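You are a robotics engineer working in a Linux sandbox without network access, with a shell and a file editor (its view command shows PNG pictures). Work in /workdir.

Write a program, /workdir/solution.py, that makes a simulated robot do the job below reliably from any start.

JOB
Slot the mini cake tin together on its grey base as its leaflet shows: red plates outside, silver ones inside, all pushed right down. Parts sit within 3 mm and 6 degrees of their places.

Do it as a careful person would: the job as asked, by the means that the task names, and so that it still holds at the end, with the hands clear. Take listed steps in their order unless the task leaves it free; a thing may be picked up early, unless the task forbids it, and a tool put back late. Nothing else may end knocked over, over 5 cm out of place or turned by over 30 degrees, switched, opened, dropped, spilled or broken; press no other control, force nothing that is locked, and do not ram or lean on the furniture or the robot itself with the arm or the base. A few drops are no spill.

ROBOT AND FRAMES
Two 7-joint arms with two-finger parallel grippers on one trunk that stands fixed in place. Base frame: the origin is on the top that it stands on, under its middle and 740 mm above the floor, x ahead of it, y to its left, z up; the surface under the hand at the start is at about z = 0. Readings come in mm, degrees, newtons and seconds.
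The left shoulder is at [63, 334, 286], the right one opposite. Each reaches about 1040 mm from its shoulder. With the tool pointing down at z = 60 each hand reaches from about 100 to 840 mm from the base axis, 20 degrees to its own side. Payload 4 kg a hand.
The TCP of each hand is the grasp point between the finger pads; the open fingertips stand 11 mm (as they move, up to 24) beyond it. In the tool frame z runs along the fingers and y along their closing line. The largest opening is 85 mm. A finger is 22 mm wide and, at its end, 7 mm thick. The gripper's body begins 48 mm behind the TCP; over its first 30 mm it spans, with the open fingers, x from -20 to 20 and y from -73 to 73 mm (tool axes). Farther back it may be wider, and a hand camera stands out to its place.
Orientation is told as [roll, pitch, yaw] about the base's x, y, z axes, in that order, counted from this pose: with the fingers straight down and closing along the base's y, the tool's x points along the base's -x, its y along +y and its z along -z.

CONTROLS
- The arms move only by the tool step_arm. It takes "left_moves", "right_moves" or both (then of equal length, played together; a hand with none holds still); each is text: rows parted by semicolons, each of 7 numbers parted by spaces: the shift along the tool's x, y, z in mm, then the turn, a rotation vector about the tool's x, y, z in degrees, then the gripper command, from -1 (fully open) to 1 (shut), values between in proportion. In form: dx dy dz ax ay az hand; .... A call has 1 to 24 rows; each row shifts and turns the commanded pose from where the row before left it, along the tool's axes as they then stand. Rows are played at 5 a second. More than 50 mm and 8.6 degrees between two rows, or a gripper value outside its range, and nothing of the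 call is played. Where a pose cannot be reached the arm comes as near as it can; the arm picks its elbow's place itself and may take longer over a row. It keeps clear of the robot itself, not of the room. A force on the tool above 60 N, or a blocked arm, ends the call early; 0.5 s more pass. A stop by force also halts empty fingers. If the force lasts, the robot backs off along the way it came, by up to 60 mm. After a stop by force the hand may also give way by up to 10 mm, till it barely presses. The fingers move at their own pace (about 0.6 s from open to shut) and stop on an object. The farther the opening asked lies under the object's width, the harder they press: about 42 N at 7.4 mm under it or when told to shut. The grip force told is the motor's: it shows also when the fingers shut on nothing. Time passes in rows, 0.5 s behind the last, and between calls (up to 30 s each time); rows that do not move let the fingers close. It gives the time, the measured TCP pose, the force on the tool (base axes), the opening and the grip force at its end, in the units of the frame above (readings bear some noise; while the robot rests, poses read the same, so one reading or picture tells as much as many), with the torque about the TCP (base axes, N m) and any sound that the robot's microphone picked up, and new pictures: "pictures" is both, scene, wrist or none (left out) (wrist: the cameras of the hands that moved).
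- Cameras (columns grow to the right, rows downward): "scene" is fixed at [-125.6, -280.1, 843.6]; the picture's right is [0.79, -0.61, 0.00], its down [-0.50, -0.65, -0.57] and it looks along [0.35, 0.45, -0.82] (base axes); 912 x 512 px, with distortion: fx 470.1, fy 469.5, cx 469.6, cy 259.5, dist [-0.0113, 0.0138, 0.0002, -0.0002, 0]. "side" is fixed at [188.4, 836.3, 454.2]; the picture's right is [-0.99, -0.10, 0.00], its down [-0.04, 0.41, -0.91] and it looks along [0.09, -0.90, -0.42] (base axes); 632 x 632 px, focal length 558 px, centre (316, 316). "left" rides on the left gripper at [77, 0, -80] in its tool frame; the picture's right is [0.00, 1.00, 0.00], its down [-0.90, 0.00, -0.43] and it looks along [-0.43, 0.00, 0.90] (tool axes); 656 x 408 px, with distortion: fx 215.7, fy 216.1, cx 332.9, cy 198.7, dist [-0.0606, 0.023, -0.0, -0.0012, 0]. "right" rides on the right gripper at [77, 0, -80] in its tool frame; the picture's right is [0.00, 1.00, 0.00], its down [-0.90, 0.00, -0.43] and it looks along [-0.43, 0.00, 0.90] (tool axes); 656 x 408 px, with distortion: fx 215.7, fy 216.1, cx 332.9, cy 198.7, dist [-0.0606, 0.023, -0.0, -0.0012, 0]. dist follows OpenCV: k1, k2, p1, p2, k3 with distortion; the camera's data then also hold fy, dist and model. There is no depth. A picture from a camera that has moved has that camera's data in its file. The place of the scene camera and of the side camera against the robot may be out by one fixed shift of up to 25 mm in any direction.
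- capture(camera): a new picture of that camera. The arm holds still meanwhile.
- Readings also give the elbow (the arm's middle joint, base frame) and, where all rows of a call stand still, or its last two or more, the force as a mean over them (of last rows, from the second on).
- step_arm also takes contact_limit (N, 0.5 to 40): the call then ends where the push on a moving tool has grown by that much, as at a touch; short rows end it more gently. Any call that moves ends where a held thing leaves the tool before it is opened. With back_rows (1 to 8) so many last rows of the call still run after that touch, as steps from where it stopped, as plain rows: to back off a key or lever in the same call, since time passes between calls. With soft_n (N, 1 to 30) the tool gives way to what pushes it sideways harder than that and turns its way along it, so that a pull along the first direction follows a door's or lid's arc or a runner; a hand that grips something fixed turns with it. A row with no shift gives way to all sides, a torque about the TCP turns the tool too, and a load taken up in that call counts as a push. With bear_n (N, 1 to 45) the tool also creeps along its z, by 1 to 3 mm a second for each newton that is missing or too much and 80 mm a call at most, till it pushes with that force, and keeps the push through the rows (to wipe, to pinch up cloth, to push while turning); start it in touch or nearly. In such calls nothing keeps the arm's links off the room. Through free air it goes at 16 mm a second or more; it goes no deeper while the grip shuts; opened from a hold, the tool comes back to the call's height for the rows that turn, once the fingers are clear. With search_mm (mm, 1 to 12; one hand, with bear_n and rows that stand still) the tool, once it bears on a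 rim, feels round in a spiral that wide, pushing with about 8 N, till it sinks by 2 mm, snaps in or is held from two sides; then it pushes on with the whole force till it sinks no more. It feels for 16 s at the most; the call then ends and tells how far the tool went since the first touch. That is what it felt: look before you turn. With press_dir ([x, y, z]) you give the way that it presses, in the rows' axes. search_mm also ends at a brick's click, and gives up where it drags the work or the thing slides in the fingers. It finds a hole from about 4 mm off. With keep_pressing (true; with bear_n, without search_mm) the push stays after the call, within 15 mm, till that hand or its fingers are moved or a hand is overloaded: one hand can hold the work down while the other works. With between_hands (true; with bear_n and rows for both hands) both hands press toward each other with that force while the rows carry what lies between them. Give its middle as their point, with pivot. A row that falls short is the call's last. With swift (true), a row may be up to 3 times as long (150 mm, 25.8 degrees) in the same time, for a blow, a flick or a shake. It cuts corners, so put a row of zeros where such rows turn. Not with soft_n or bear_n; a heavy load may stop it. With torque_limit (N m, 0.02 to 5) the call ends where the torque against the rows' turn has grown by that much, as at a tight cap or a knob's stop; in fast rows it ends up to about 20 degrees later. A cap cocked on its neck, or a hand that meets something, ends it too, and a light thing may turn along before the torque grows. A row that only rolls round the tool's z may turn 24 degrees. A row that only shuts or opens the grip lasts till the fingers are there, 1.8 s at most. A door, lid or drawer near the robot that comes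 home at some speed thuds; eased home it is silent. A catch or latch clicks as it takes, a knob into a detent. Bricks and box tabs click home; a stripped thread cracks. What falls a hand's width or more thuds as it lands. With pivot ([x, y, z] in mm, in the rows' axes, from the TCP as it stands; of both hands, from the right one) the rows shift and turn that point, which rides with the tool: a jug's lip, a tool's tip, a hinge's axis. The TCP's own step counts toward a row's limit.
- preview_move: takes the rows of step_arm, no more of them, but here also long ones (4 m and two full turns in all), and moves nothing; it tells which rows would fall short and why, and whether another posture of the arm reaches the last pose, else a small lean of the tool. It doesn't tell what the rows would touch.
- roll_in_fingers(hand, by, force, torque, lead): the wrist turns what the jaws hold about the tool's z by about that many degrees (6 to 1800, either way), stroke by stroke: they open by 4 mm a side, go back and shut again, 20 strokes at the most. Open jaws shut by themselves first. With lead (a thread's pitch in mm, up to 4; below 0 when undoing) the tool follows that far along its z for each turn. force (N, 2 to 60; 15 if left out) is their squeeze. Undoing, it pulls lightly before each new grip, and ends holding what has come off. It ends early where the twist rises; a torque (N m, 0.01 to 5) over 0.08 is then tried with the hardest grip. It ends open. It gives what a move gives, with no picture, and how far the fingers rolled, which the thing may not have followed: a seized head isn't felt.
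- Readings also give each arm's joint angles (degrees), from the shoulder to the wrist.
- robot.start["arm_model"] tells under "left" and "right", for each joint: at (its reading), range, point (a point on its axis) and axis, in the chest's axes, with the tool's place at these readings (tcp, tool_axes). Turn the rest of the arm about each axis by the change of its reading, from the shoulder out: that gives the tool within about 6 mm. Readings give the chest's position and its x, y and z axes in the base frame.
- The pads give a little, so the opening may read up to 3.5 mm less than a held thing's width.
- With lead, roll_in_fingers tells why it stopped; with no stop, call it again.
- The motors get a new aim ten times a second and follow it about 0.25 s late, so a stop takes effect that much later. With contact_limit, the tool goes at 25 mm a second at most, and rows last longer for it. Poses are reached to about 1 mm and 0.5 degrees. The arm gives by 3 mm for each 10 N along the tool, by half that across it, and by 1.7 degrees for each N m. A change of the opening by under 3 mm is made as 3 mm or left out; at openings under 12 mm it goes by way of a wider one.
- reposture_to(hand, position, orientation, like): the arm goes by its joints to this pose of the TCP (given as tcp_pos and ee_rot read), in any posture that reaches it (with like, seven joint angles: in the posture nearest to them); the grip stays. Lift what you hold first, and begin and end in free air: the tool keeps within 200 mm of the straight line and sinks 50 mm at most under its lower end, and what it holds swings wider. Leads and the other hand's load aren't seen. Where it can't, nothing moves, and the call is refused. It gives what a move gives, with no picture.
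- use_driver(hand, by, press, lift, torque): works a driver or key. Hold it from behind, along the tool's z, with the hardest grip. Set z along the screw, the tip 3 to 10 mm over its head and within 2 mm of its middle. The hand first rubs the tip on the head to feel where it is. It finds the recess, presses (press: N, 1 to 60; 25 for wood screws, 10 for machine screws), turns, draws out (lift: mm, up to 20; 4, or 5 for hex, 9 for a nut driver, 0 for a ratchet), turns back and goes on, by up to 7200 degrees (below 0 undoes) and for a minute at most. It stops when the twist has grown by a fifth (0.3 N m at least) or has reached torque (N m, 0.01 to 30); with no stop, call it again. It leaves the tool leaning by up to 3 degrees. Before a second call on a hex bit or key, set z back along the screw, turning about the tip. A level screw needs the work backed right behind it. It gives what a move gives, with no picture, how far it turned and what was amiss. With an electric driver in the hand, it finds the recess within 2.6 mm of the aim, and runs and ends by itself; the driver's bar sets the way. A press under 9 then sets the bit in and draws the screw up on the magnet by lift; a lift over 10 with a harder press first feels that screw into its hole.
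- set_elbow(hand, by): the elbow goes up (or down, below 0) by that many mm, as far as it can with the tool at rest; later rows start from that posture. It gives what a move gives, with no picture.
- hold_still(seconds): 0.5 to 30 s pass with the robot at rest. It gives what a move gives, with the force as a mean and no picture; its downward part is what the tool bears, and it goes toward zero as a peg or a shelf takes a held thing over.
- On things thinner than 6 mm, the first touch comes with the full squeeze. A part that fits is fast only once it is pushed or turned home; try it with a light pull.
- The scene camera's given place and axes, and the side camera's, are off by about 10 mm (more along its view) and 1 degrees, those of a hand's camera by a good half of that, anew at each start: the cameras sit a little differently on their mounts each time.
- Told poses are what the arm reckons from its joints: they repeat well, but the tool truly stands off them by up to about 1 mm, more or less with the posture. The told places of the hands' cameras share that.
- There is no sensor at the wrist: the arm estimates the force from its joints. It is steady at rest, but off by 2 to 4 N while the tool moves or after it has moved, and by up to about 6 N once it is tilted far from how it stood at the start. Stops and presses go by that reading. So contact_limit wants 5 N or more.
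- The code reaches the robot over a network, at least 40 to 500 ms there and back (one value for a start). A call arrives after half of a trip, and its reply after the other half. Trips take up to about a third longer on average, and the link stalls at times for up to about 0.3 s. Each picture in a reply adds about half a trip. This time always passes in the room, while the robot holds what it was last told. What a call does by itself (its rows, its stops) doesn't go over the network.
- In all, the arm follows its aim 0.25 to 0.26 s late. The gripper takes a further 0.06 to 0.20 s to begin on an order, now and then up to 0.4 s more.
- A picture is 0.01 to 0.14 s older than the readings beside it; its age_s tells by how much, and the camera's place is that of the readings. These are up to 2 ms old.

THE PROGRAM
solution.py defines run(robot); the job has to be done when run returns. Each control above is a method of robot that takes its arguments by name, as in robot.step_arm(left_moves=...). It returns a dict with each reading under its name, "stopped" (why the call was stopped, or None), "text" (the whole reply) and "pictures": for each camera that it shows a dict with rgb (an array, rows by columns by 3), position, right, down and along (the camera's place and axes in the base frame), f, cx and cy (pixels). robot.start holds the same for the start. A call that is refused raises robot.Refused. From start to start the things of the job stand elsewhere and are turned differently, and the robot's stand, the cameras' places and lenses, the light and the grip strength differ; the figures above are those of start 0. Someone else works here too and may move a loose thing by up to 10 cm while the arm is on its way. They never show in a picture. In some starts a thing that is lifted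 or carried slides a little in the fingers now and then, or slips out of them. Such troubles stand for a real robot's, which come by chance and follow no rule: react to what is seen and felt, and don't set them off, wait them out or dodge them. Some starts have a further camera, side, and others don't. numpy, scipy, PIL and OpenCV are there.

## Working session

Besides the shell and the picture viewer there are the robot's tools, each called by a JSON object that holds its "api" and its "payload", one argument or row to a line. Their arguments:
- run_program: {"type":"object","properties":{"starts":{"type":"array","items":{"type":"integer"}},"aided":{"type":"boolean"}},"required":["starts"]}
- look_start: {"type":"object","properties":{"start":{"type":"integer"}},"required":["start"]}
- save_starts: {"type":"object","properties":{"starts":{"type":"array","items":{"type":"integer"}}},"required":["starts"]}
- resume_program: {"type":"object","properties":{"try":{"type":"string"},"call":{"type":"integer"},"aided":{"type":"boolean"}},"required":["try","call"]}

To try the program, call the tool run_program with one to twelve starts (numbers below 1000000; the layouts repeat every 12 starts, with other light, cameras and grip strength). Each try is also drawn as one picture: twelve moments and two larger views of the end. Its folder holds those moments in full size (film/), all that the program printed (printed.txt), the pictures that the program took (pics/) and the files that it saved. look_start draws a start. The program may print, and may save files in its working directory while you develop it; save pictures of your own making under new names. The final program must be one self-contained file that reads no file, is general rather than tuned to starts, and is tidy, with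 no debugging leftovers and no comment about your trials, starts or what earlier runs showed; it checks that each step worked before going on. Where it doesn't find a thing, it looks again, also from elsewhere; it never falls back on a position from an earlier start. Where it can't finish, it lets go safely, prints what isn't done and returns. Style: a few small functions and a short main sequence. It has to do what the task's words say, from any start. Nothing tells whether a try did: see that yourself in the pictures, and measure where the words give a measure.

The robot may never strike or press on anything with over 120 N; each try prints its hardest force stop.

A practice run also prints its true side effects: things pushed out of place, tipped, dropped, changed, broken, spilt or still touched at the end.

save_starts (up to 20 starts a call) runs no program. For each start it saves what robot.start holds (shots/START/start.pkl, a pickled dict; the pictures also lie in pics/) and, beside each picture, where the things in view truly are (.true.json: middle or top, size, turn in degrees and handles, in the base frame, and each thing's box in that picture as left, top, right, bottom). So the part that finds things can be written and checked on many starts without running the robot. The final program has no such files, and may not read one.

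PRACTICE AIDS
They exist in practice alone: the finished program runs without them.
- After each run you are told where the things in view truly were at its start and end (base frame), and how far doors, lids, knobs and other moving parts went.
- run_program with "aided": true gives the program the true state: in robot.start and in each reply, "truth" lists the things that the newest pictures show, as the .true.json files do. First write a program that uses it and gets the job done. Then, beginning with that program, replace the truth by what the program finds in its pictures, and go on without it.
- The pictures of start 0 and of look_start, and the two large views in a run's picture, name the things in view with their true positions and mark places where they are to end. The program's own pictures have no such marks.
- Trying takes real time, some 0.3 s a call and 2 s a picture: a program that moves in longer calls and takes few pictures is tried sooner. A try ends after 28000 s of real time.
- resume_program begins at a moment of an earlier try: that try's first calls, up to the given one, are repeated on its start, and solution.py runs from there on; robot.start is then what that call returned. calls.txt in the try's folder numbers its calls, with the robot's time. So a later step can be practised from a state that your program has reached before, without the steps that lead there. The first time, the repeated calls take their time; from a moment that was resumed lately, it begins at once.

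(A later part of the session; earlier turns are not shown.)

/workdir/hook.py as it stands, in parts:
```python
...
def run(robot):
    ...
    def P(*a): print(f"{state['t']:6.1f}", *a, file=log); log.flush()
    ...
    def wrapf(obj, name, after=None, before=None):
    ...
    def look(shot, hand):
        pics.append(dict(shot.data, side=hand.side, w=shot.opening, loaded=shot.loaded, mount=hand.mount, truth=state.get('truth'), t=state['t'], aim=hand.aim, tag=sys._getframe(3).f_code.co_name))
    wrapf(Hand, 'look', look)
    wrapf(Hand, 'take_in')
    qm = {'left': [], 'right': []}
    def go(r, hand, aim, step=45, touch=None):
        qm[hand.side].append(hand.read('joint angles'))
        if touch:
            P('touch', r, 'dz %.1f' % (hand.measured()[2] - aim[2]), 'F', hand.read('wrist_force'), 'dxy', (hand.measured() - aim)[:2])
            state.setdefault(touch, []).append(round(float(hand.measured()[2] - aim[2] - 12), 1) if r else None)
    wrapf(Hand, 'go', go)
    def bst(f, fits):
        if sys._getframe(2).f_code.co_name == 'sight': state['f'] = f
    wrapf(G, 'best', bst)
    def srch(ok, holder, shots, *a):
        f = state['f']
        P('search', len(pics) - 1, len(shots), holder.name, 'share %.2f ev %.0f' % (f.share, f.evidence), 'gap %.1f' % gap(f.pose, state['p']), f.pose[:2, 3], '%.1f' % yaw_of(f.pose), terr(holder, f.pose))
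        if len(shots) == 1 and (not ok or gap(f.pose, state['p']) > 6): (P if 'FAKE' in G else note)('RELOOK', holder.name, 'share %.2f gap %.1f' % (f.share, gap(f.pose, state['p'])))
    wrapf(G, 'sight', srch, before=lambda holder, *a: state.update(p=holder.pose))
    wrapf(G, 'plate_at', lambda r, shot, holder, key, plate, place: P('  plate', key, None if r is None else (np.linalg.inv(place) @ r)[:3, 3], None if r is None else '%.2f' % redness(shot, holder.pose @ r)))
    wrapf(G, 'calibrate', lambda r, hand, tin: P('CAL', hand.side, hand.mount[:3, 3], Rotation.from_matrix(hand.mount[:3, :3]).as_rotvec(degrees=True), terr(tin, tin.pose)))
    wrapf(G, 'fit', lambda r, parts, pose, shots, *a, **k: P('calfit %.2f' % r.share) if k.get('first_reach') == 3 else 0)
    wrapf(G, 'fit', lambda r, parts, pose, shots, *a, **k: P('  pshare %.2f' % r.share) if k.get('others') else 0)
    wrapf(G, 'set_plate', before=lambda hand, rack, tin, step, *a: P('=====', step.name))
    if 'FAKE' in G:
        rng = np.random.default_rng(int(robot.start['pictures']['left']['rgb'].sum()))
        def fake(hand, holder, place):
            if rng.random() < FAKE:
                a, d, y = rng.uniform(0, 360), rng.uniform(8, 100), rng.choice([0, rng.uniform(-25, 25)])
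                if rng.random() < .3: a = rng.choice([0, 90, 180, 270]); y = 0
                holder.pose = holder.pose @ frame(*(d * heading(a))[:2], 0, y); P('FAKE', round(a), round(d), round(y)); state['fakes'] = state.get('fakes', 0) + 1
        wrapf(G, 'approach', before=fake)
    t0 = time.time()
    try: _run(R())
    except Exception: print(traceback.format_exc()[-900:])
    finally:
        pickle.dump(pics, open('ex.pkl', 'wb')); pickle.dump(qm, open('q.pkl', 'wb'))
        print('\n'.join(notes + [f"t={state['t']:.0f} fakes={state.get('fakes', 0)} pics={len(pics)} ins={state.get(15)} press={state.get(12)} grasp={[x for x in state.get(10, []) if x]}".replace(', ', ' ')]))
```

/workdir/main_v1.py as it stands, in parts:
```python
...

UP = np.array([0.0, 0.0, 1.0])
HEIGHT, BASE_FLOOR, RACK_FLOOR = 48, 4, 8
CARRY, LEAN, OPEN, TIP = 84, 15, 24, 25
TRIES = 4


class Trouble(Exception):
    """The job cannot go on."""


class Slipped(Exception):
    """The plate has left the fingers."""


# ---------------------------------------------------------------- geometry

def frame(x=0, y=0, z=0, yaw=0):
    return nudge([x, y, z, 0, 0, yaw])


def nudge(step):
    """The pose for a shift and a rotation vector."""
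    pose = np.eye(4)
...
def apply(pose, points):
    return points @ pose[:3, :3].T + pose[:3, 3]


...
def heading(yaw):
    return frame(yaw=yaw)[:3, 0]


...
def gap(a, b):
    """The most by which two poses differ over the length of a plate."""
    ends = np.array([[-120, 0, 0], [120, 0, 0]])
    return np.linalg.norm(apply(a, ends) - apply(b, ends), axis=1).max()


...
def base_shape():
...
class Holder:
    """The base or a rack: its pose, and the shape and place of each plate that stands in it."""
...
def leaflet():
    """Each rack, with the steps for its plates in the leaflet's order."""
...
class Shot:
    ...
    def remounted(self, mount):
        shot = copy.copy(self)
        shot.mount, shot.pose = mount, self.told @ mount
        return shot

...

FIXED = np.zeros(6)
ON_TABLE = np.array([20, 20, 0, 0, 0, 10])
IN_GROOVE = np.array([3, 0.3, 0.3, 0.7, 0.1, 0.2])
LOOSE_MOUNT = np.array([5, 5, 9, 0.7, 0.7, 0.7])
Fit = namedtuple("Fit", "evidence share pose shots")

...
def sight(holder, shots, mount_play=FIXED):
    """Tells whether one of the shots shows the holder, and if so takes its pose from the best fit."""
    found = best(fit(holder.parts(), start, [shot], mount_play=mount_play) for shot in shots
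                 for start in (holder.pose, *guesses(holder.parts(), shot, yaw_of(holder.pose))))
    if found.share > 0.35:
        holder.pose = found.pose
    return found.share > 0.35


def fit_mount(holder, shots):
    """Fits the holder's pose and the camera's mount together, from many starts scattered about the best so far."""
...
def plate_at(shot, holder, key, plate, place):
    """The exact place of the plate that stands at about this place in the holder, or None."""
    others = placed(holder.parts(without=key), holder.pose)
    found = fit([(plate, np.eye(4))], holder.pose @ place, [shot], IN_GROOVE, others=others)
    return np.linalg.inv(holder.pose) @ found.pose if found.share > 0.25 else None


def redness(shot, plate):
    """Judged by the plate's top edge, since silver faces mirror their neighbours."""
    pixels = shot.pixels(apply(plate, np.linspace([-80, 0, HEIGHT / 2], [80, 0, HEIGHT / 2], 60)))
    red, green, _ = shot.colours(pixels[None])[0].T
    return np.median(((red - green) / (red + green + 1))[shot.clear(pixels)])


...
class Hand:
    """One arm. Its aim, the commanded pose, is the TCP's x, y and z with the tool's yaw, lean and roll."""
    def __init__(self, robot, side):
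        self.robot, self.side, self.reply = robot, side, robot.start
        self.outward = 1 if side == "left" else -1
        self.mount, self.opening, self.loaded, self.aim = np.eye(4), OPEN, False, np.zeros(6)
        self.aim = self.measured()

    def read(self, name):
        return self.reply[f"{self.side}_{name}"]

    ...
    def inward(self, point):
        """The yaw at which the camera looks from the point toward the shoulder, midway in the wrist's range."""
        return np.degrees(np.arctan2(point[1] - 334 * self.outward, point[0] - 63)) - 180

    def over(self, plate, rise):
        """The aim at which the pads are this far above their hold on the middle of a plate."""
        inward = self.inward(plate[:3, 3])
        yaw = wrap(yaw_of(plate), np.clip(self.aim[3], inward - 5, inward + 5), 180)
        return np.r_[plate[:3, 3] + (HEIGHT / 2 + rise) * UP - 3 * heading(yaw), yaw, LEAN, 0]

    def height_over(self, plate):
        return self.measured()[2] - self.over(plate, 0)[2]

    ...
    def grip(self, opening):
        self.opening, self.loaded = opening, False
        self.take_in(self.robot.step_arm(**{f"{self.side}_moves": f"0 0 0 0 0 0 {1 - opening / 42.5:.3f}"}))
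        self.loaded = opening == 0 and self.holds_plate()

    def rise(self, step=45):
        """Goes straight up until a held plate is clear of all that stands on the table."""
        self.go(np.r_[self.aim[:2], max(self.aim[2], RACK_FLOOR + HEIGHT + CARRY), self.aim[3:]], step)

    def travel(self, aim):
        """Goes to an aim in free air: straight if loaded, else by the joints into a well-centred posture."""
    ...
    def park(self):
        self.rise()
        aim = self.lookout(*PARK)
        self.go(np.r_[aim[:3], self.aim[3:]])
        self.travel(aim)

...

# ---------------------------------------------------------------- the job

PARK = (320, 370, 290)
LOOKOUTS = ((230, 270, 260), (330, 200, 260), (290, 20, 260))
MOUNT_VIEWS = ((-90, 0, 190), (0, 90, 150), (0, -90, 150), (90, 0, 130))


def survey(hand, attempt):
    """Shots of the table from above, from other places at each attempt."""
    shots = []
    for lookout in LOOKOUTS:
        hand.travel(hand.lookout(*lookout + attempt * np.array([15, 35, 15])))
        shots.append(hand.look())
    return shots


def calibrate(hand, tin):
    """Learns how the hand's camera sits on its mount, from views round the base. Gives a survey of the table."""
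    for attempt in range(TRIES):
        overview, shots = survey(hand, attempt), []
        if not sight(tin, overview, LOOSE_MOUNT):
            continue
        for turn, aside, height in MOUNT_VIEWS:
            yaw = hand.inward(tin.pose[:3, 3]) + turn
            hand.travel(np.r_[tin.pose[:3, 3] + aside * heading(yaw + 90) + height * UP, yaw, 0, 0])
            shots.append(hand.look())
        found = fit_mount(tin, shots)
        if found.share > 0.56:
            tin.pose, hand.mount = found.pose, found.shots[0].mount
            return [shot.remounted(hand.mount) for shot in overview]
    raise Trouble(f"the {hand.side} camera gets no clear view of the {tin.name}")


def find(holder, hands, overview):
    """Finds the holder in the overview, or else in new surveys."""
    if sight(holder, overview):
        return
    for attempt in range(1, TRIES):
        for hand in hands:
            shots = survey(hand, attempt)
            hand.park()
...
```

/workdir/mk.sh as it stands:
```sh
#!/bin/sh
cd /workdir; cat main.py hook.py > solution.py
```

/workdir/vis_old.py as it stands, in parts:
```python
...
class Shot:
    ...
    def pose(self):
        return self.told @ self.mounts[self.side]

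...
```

```bash
cd /workdir && python3 - <<'E'
s=open('main.py').read()
def rep(a,b,n=1):
    global s
    assert s.count(a)==n,(a,s.count(a))
    s=s.replace(a,b)
rep('''UP = np.array([0.0, 0.0, 1.0])
HEIGHT, BASE_FLOOR, RACK_FLOOR = 48, 4, 8
CARRY, LEAN, OPEN, TIP = 84, 15, 24, 25
TRIES = 4
''','''UP = np.array([0.0, 0.0, 1.0])
HEIGHT = 48                     # of a plate
BASE_FLOOR, RACK_FLOOR = 4, 8   # heights on which the plates stand
CARRY = 84                      # a held plate travels this far above its place
LEAN = 15                       # of the tool, along the plate
OPEN = 24                       # a finger opening that fits between neighbouring plates
TIP = 25                        # the shut fingertips stand this far below the TCP
TRIES = 4

PARK = (320, 370, 290)                                                  # x, y to the hand's own side, z
LOOKOUTS = ((230, 270, 260), (330, 200, 260), (290, 20, 260))           # likewise
MOUNT_VIEWS = ((-90, 0, 190), (0, 90, 150), (0, -90, 150), (90, 0, 130))  # turn, step aside and height over the base

# How far a fit may move a pose: along x, y and z, then about them.
FIXED = np.zeros(6)
ON_TABLE = np.array([20, 20, 0, 0, 0, 10])
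IN_GROOVE = np.array([3, 0.3, 0.3, 0.7, 0.1, 0.2])
LOOSE_MOUNT = np.array([5, 5, 9, 0.7, 0.7, 0.7])

# The share of its edges that a picture has to bear out for a fit to count.
PLATE_SHARE, HOLDER_SHARE, MOUNT_SHARE = 0.25, 0.35, 0.56
''')
rep('''FIXED = np.zeros(6)
ON_TABLE = np.array([20, 20, 0, 0, 0, 10])
IN_GROOVE = np.array([3, 0.3, 0.3, 0.7, 0.1, 0.2])
LOOSE_MOUNT = np.array([5, 5, 9, 0.7, 0.7, 0.7])
Fit = namedtuple''','Fit = namedtuple')
rep('found.share > 0.35','found.share > HOLDER_SHARE',2)
rep('found.share > 0.25','found.share > PLATE_SHARE')
rep('''        self.mount, self.opening, self.loaded, self.aim = np.eye(4), OPEN, False, np.zeros(6)
''','''        self.mount, self.opening, self.aim = np.eye(4), OPEN, np.zeros(6)
        self.loaded, self.source = False, None
''')
i=s.index('# ---------------------------------------------------------------- the job')
s=s[:i]+'''# ---------------------------------------------------------------- the job

def survey(hand, attempt):
    """Shots of the table from above, from other places at each attempt."""
    shots = []
    for lookout in LOOKOUTS:
        hand.travel(hand.lookout(*lookout + attempt * np.array([15, 35, 15])))
        shots.append(hand.look())
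    return shots


def calibrate(hand, tin):
    """Learns how the hand's camera sits on its mount, from views round the base. Gives a survey of the table."""
    for attempt in range(TRIES):
        overview, shots = survey(hand, attempt), []
        if not sight(tin, overview, LOOSE_MOUNT):
            continue
        for turn, aside, height in MOUNT_VIEWS:
            yaw = hand.inward(tin.pose[:3, 3]) + turn
            hand.travel(np.r_[tin.pose[:3, 3] + aside * heading(yaw + 90) + height * UP, yaw, 0, 0])
            shots.append(hand.look())
        found = fit_mount(tin, shots)
        if found.share > MOUNT_SHARE:
            tin.pose, hand.mount = found.pose, found.shots[0].mount
            hand.park()
            return [shot.remounted(hand.mount) for shot in overview]
    raise Trouble(f"the {hand.side} camera gets no clear view of the {tin.name}")


def find(holder, hands, overview):
    """Finds the holder in the overview, or else in new surveys."""
    if sight(holder, overview):
        return
    for attempt in range(1, TRIES):
        for hand in hands:
            shots = survey(hand, attempt)
            hand.park()
            if sight(holder, shots):
                return
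    raise Trouble(f"the {holder.name} was not found")


def approach(hand, holder, place):
    """Brings the hand over a place of the holder and looks, until the holder is seen to have stayed put."""
    for attempt in range(TRIES + 1):
        hand.travel(hand.over(holder.pose @ place, CARRY))
        expected, shot = holder.pose, hand.look()
        if not sight(holder, [shot]):
            sight(holder, survey(hand, attempt))
        elif gap(expected, holder.pose) < 6:
            return shot
    raise Trouble(f"the {holder.name} was lost from sight")


def choose(hand, rack, tin, colour, count):
    """Looks from the side until the rack's count plates are seen, and gives the groove of one of this colour."""
    side = np.sign(apply(np.linalg.inv(rack.pose), tin.pose[:3, 3])[1])
    for distance in (110, 135, 90):
        shot = approach(hand, rack, frame(0, distance * side, RACK_FLOOR + HEIGHT / 2))
        places = {y: plate_at(shot, rack, y, rack.plate, place) for y, place in rack.places.items()}
        rack.plates = {y: (rack.plate, place) for y, place in places.items() if place is not None}
        if len(rack.plates) == count:
            by_redness = sorted(rack.plates, key=lambda y: redness(shot, rack.pose @ places[y]))
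            return by_redness[-1 if colour == "red" else 0]
    raise Trouble(f"{len(rack.plates)} plates are seen in the {rack.name} instead of {count}")


def take(hand, rack, tin, colour, count):
    """Takes a plate of this colour out of the rack, which is to hold count plates."""
    for _ in range(TRIES):
        groove = choose(hand, rack, tin, colour, count)
        place = rack.plates[groove][1]
        approach(hand, rack, place)
        hand.go(hand.over(rack.pose @ place, 35))
        if not hand.go(hand.over(rack.pose @ place, 0), touch=10):
            hand.grip(0)
        if hand.loaded:
            hand.source = rack, rack.places[groove]
            del rack.plates[groove]
            hand.rise(step=15)
            return
        hand.grip(OPEN)
        hand.rise()
    raise Trouble(f"no {colour} plate could be gripped")


def insert(hand, holder, place):
    """Lowers the held plate into its place. It touches early if it has slid in the fingers, earlier on a rim."""
    for shift in ((0, 0), (0, 2.5), (0, -2.5), (3, 0), (-3, 0)):
        approach(hand, holder, place)
        seat = holder.pose @ place @ frame(*shift)
        hand.go(hand.over(seat, CARRY - 15))
        touched = hand.go(hand.over(seat, -12), step=10, touch=15)
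        if touched and hand.height_over(seat) < 16:
            hand.grip(OPEN)
            return
        hand.rise(step=15)
    raise Trouble(f"a plate does not go into the {holder.name}")


def press(hand, tin, seat):
    """Pushes a plate down with the shut fingertips, until its top is felt at the right height."""
    for force in (12, 20, 28):
        plate = tin.pose @ seat
        spot = frame(*-5 * heading(hand.over(plate, 0)[3])) @ plate
        hand.go(hand.over(spot, TIP + 20))
        hand.grip(0)
        touched = hand.go(hand.over(spot, TIP - 12), step=5, touch=force)
        proud = hand.height_over(plate) - TIP
        hand.rise()
        hand.grip(OPEN)
        if touched and proud < 2.5:
            return
        approach(hand, tin, seat)
    raise Trouble("a plate does not sit right down")


def transfer(hand, rack, tin, step, count):
    """Brings the step's plate from the rack into its seat. If it slips out, looks where it has gone."""
    for _ in range(TRIES):
        try:
            take(hand, rack, tin, step.colour, count)
            insert(hand, tin, step.seat)
            return
        except Slipped:
            hand.grip(OPEN)
            hand.rise()
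            shot = approach(hand, tin, step.seat @ frame(0, 40))
            if plate_at(shot, tin, step.name, rack.plate, step.seat) is not None:
                approach(hand, tin, step.seat)
                return
    raise Trouble("the plates keep slipping out")


def inspect(hand, tin):
    """Looks at the tin from one side after another, until each plate has been seen in its seat."""
    unseen = list(tin.plates)
    for x, y in ((-25, -50), (25, 50), (25, -50), (-25, 50)):
        shot = approach(hand, tin, frame(x, y, BASE_FLOOR + HEIGHT / 2 + 40, 45))
        unseen = [name for name in unseen if plate_at(shot, tin, name, *tin.plates[name]) is None]
        if not unseen:
            return
    for name in unseen:
        del tin.plates[name]
    raise Trouble("not every plate is seen in its seat")


def slot_in(hand, rack, tin, steps):
    """Slots all plates of a rack into the tin."""
    for done, step in enumerate(steps):
        transfer(hand, rack, tin, step, len(steps) - done)
        press(hand, tin, step.seat)
        tin.plates[step.name] = rack.plate, step.seat
    inspect(hand, tin)
    hand.park()


def withdraw(hand):
    """Stands a plate that is still held back in its rack, or else sets it down, and parks the hand."""
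    mishaps = Trouble, Slipped, hand.robot.Refused
    with suppress(*mishaps):
        if hand.loaded:
            insert(hand, *hand.source)
    with suppress(*mishaps):
        if hand.loaded:
            hand.go(np.r_[hand.aim[:2], HEIGHT - 6, hand.aim[3:]], step=10, touch=8)
    with suppress(*mishaps):
        hand.grip(OPEN)
        hand.park()


def run(robot):
    hands = left, right = Hand(robot, "left"), Hand(robot, "right")
    tin, plan = Holder("base", base_shape()), leaflet()
    try:
        right.park()
        left.park()
        overview = calibrate(left, tin) + calibrate(right, tin)
        for rack, steps in plan.items():
            find(rack, hands, overview)
            slot_in(left if rack.pose[1, 3] > tin.pose[1, 3] else right, rack, tin, steps)
    except (Trouble, robot.Refused) as trouble:
        print(f"Stopped: {trouble}.")
        withdraw(left)
        withdraw(right)
    missing = [step.name for steps in plan.values() for step in steps if step.name not in tin.plates]
    print("Not done: " + ", ".join(missing) if missing else "The tin is together.")
'''
open('main.py','w').write(s)
h=open('hook.py').read()
h=h.replace("wrapf(G, 'set_plate', before","wrapf(G, 'transfer', before")
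h=h.replace("    wrapf(Hand, 'go', go)\n","""    wrapf(Hand, 'go', go)
    wrapf(Hand, 'grip', lambda r, hand, o: (P('grip', hand.loaded, hand.read('gripper_width'), hand.read('grip_force')), state.setdefault(('w', hand.loaded), []).append(hand.read('gripper_width'))) if o == 0 else 0)
""")
h=h.replace("grasp={[x for x in state.get(10, []) if x]}\"","grasp={[x for x in state.get(10, []) if x]} w={min(state.get(('w', True), [9]))}/{max(state.get(('w', False), [0]))}\"")
h=h.replace("    t0 = time.time()\n","    if 'TEST' in G: TEST(G, wrapf, P, state)\n    t0 = time.time()\n")
open('hook.py','w').write(h)
E
./mk.sh; python3 -c "import solution" && awk 'length>120' main.py
```

```text
(no output)
```

```bash
cd /workdir && cat > testA.py <<'E'

def TEST(G, wrapf, P, state):
    n = {'plate': 0, 'look': 0}
    def new(*a): n['plate'] += 1; n['look'] = 0
    wrapf(G, 'transfer', before=new)
    def after(r, hand, holder, place):
        if hand.loaded and holder.name == 'base':
            n['look'] += 1
            off = None
            if n['plate'] in (1, 4, 5) and n['look'] == 1: off = (0, 6.5)
            if n['plate'] in (2, 6) and n['look'] == 1: off = (5.5 if n['plate'] == 6 else 4.5, 0)
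            if n['plate'] == 8: off = (12, 0)
            if off:
                P('INJECT', off)
                holder.pose = holder.pose @ place @ frame(*off) @ np.linalg.inv(place)
    wrapf(G, 'approach', after)
E
./mk.sh; cat testA.py >> solution.py
```

```text
(no output)
```

{"api": "run_program", "payload": {
  "starts": [4]
}}

```text
start 4: the program ran to its end; ended at 474 s after 251 calls; force stops 0; side effects: none; picture: runs/013_start4/film.png
truly, at the start (base frame, mm): cake tin base middle [292.0, 91.0, 13.0], turned 154.0 degrees; long tin side middle [303.0, 375.0, 32.0], turned 4.0 degrees; long tin divider middle [301.0, 409.0, 32.0], turned 4.0 degrees; long tin divider middle [308.0, 307.0, 32.0], turned 4.0 degrees; long tin side middle [305.0, 341.0, 32.0], turned 4.0 degrees; short tin side middle [372.0, -152.0, 32.0], turned -6.0 degrees; short tin divider middle [365.0, -220.0, 32.0], turned -6.0 degrees; short tin divider middle [375.0, -118.0, 32.0], turned -6.0 degrees; short tin divider middle [369.0, -186.0, 32.0], turned -6.0 degrees; short tin side middle [378.0, -85.0, 32.0], turned -6.0 degrees; mini cake tin leaflet middle [602.0, 64.0, 133.0], turned -91.0 degrees; short plate rack middle [372.0, -152.0, 12.0], turned -6.0 degrees; long plate rack middle [304.0, 358.0, 12.0], turned 4.0 degrees; pusher middle [320.0, -345.0, 42.0], turned -90.0 degrees; pusher middle [321.0, -416.0, 42.0], turned -90.0 degrees; pusher block middle [320.0, -380.0, 16.0], turned -90.0 degrees
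truly, at the end (base frame, mm): cake tin base middle [292.0, 91.0, 13.0], turned 154.0 degrees; long tin side middle [326.0, 159.0, 28.0], turned -26.0 degrees; long tin divider middle [304.0, 113.0, 28.0], turned -26.0 degrees; long tin divider middle [282.0, 68.0, 28.0], turned -26.0 degrees; long tin side middle [260.0, 24.0, 28.0], turned -26.0 degrees; short tin side middle [372.0, -153.0, 32.0], turned -6.0 degrees; short tin divider middle [292.0, 91.0, 28.0], turned 64.0 degrees; short tin divider middle [337.0, 69.0, 28.0], turned 64.0 degrees; short tin divider middle [248.0, 113.0, 28.0], turned 64.0 degrees; short tin side middle [378.0, -86.0, 32.0], turned -6.0 degrees; pusher middle [320.0, -345.0, 42.0], turned -90.0 degrees; pusher middle [321.0, -416.0, 42.0], turned -90.0 degrees; pusher block middle [320.0, -380.0, 16.0], turned -90.0 degrees; push pop tube middle [230.0, -335.0, 33.0], turned -90.0 degrees; long plate rack middle [304.0, 358.0, 12.0], turned 4.0 degrees; push pop tube middle [230.0, -420.0, 33.0], turned -90.0 degrees
Stopped: a plate does not go into the base.
Not done: short red plate at -100 mm, short red plate at 100 mm
145s RELOOK base share 0.78 gap 6.7
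239s RELOOK base share 0.62 gap 6.7
298s RELOOK base share 0.57 gap 6.8
408s RELOOK base share 0.49 gap 12.0
420s RELOOK base share 0.51 gap 12.7
432s RELOOK base share 0.50 gap 12.0
444s RELOOK base share 0.48 gap 11.6
t=474 fakes=0 pics=55 ins=[18.3 0.2 8.1 0.0 17.9 -0.1 23.6 -0.1 23.7 -0.0 0.0 23.8 23.7 23.7 23.7 23.7 0.4] press=[0.5 1.0 0.8 1.0 1.1 1.0 1.2] grasp=[] w=2.0/0.0
```

```bash
cd /workdir && cat > testC.py <<'E'

def TEST(G, wrapf, P, state):
    n = {'plate': 0, 'look': 0}
    def new(*a): n['plate'] += 1; n['look'] = 0
    wrapf(G, 'transfer', before=new)
    def after(r, hand, holder, place):
        if hand.loaded and holder.name == 'base':
            n['look'] += 1
            if n['look'] == 1:
                hand.go(hand.over(holder.pose @ place, CARRY - 15))
                P('INJECT drop')
                hand.robot.step_arm(**{hand.side + '_moves': '0 0 0 0 0 0 0.85; 0 0 0 0 0 0 0.85; 0 0 0 0 0 0 0.85'})
    wrapf(G, 'approach', after)
E
./mk.sh; cat testC.py >> solution.py
```

```text
(no output)
```

{"api": "run_program", "payload": {
  "starts": [4],
  "aided": true
}}

```text
start 4: the program ran to its end; ended at 459 s after 266 calls; force stops 0; side effects: none; picture: runs/014_start4/film.png
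truly, at the start (base frame, mm): cake tin base middle [292.0, 91.0, 13.0], turned 154.0 degrees; long tin side middle [303.0, 375.0, 32.0], turned 4.0 degrees; long tin divider middle [301.0, 409.0, 32.0], turned 4.0 degrees; long tin divider middle [308.0, 307.0, 32.0], turned 4.0 degrees; long tin side middle [305.0, 341.0, 32.0], turned 4.0 degrees; short tin side middle [372.0, -152.0, 32.0], turned -6.0 degrees; short tin divider middle [365.0, -220.0, 32.0], turned -6.0 degrees; short tin divider middle [375.0, -118.0, 32.0], turned -6.0 degrees; short tin divider middle [369.0, -186.0, 32.0], turned -6.0 degrees; short tin side middle [378.0, -85.0, 32.0], turned -6.0 degrees; mini cake tin leaflet middle [602.0, 64.0, 133.0], turned -91.0 degrees; short plate rack middle [372.0, -152.0, 12.0], turned -6.0 degrees; long plate rack middle [304.0, 358.0, 12.0], turned 4.0 degrees; pusher middle [320.0, -345.0, 42.0], turned -90.0 degrees; pusher middle [321.0, -416.0, 42.0], turned -90.0 degrees; pusher block middle [320.0, -380.0, 16.0], turned -90.0 degrees
truly, at the end (base frame, mm): cake tin base middle [292.0, 91.0, 13.0], turned 154.0 degrees; long tin side middle [325.0, 159.0, 28.0], turned -26.0 degrees; long tin divider middle [303.0, 114.0, 28.0], turned -26.0 degrees; long tin divider middle [281.0, 69.0, 28.0], turned -26.0 degrees; long tin side middle [259.0, 24.0, 28.0], turned -26.0 degrees; short tin side middle [382.0, 48.0, 28.0], turned 64.0 degrees; short tin divider middle [293.0, 91.0, 28.0], turned 64.0 degrees; short tin divider middle [337.0, 69.0, 28.0], turned 64.0 degrees; short tin divider middle [248.0, 113.0, 28.0], turned 64.0 degrees; short tin side middle [203.0, 135.0, 28.0], turned 64.0 degrees; pusher middle [320.0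, -345.0, 42.0], turned -90.0 degrees; pusher middle [321.0, -416.0, 42.0], turned -90.0 degrees; pusher block middle [320.0, -380.0, 16.0], turned -90.0 degrees; push pop tube middle [230.0, -335.0, 33.0], turned -90.0 degrees; long plate rack middle [304.0, 358.0, 12.0], turned 4.0 degrees; push pop tube middle [230.0, -420.0, 33.0], turned -90.0 degrees
The tin is together.
136s SLIPPED at [ 285.1   67.6  121.5 -205.9]
170s SLIPPED at [ 307.3  113.2  120.8 -206. ]
204s SLIPPED at [ 263.9   23.   120.7 -206.3]
237s SLIPPED at [ 329.7  158.8  120.7 -205.4]
290s SLIPPED at [ 294.4   93.   121.3 -116.1]
324s SLIPPED at [ 339.5   71.4  120.8 -116. ]
360s SLIPPED at [ 249.5  115.4  121.  -116.2]
396s SLIPPED at [ 384.9   50.4  121.  -116.1]
433s SLIPPED at [ 205.5  136.9  120.4 -116.1]
t=459 fakes=0 pics=61 ins=None press=[1.3 1.3 1.1 0.5 1.2 1.2 1.1 1.3 1.3] grasp=[] w=2.0/0.0
```

```bash
cd /workdir && ./mk.sh
```

```text
(no output)
```

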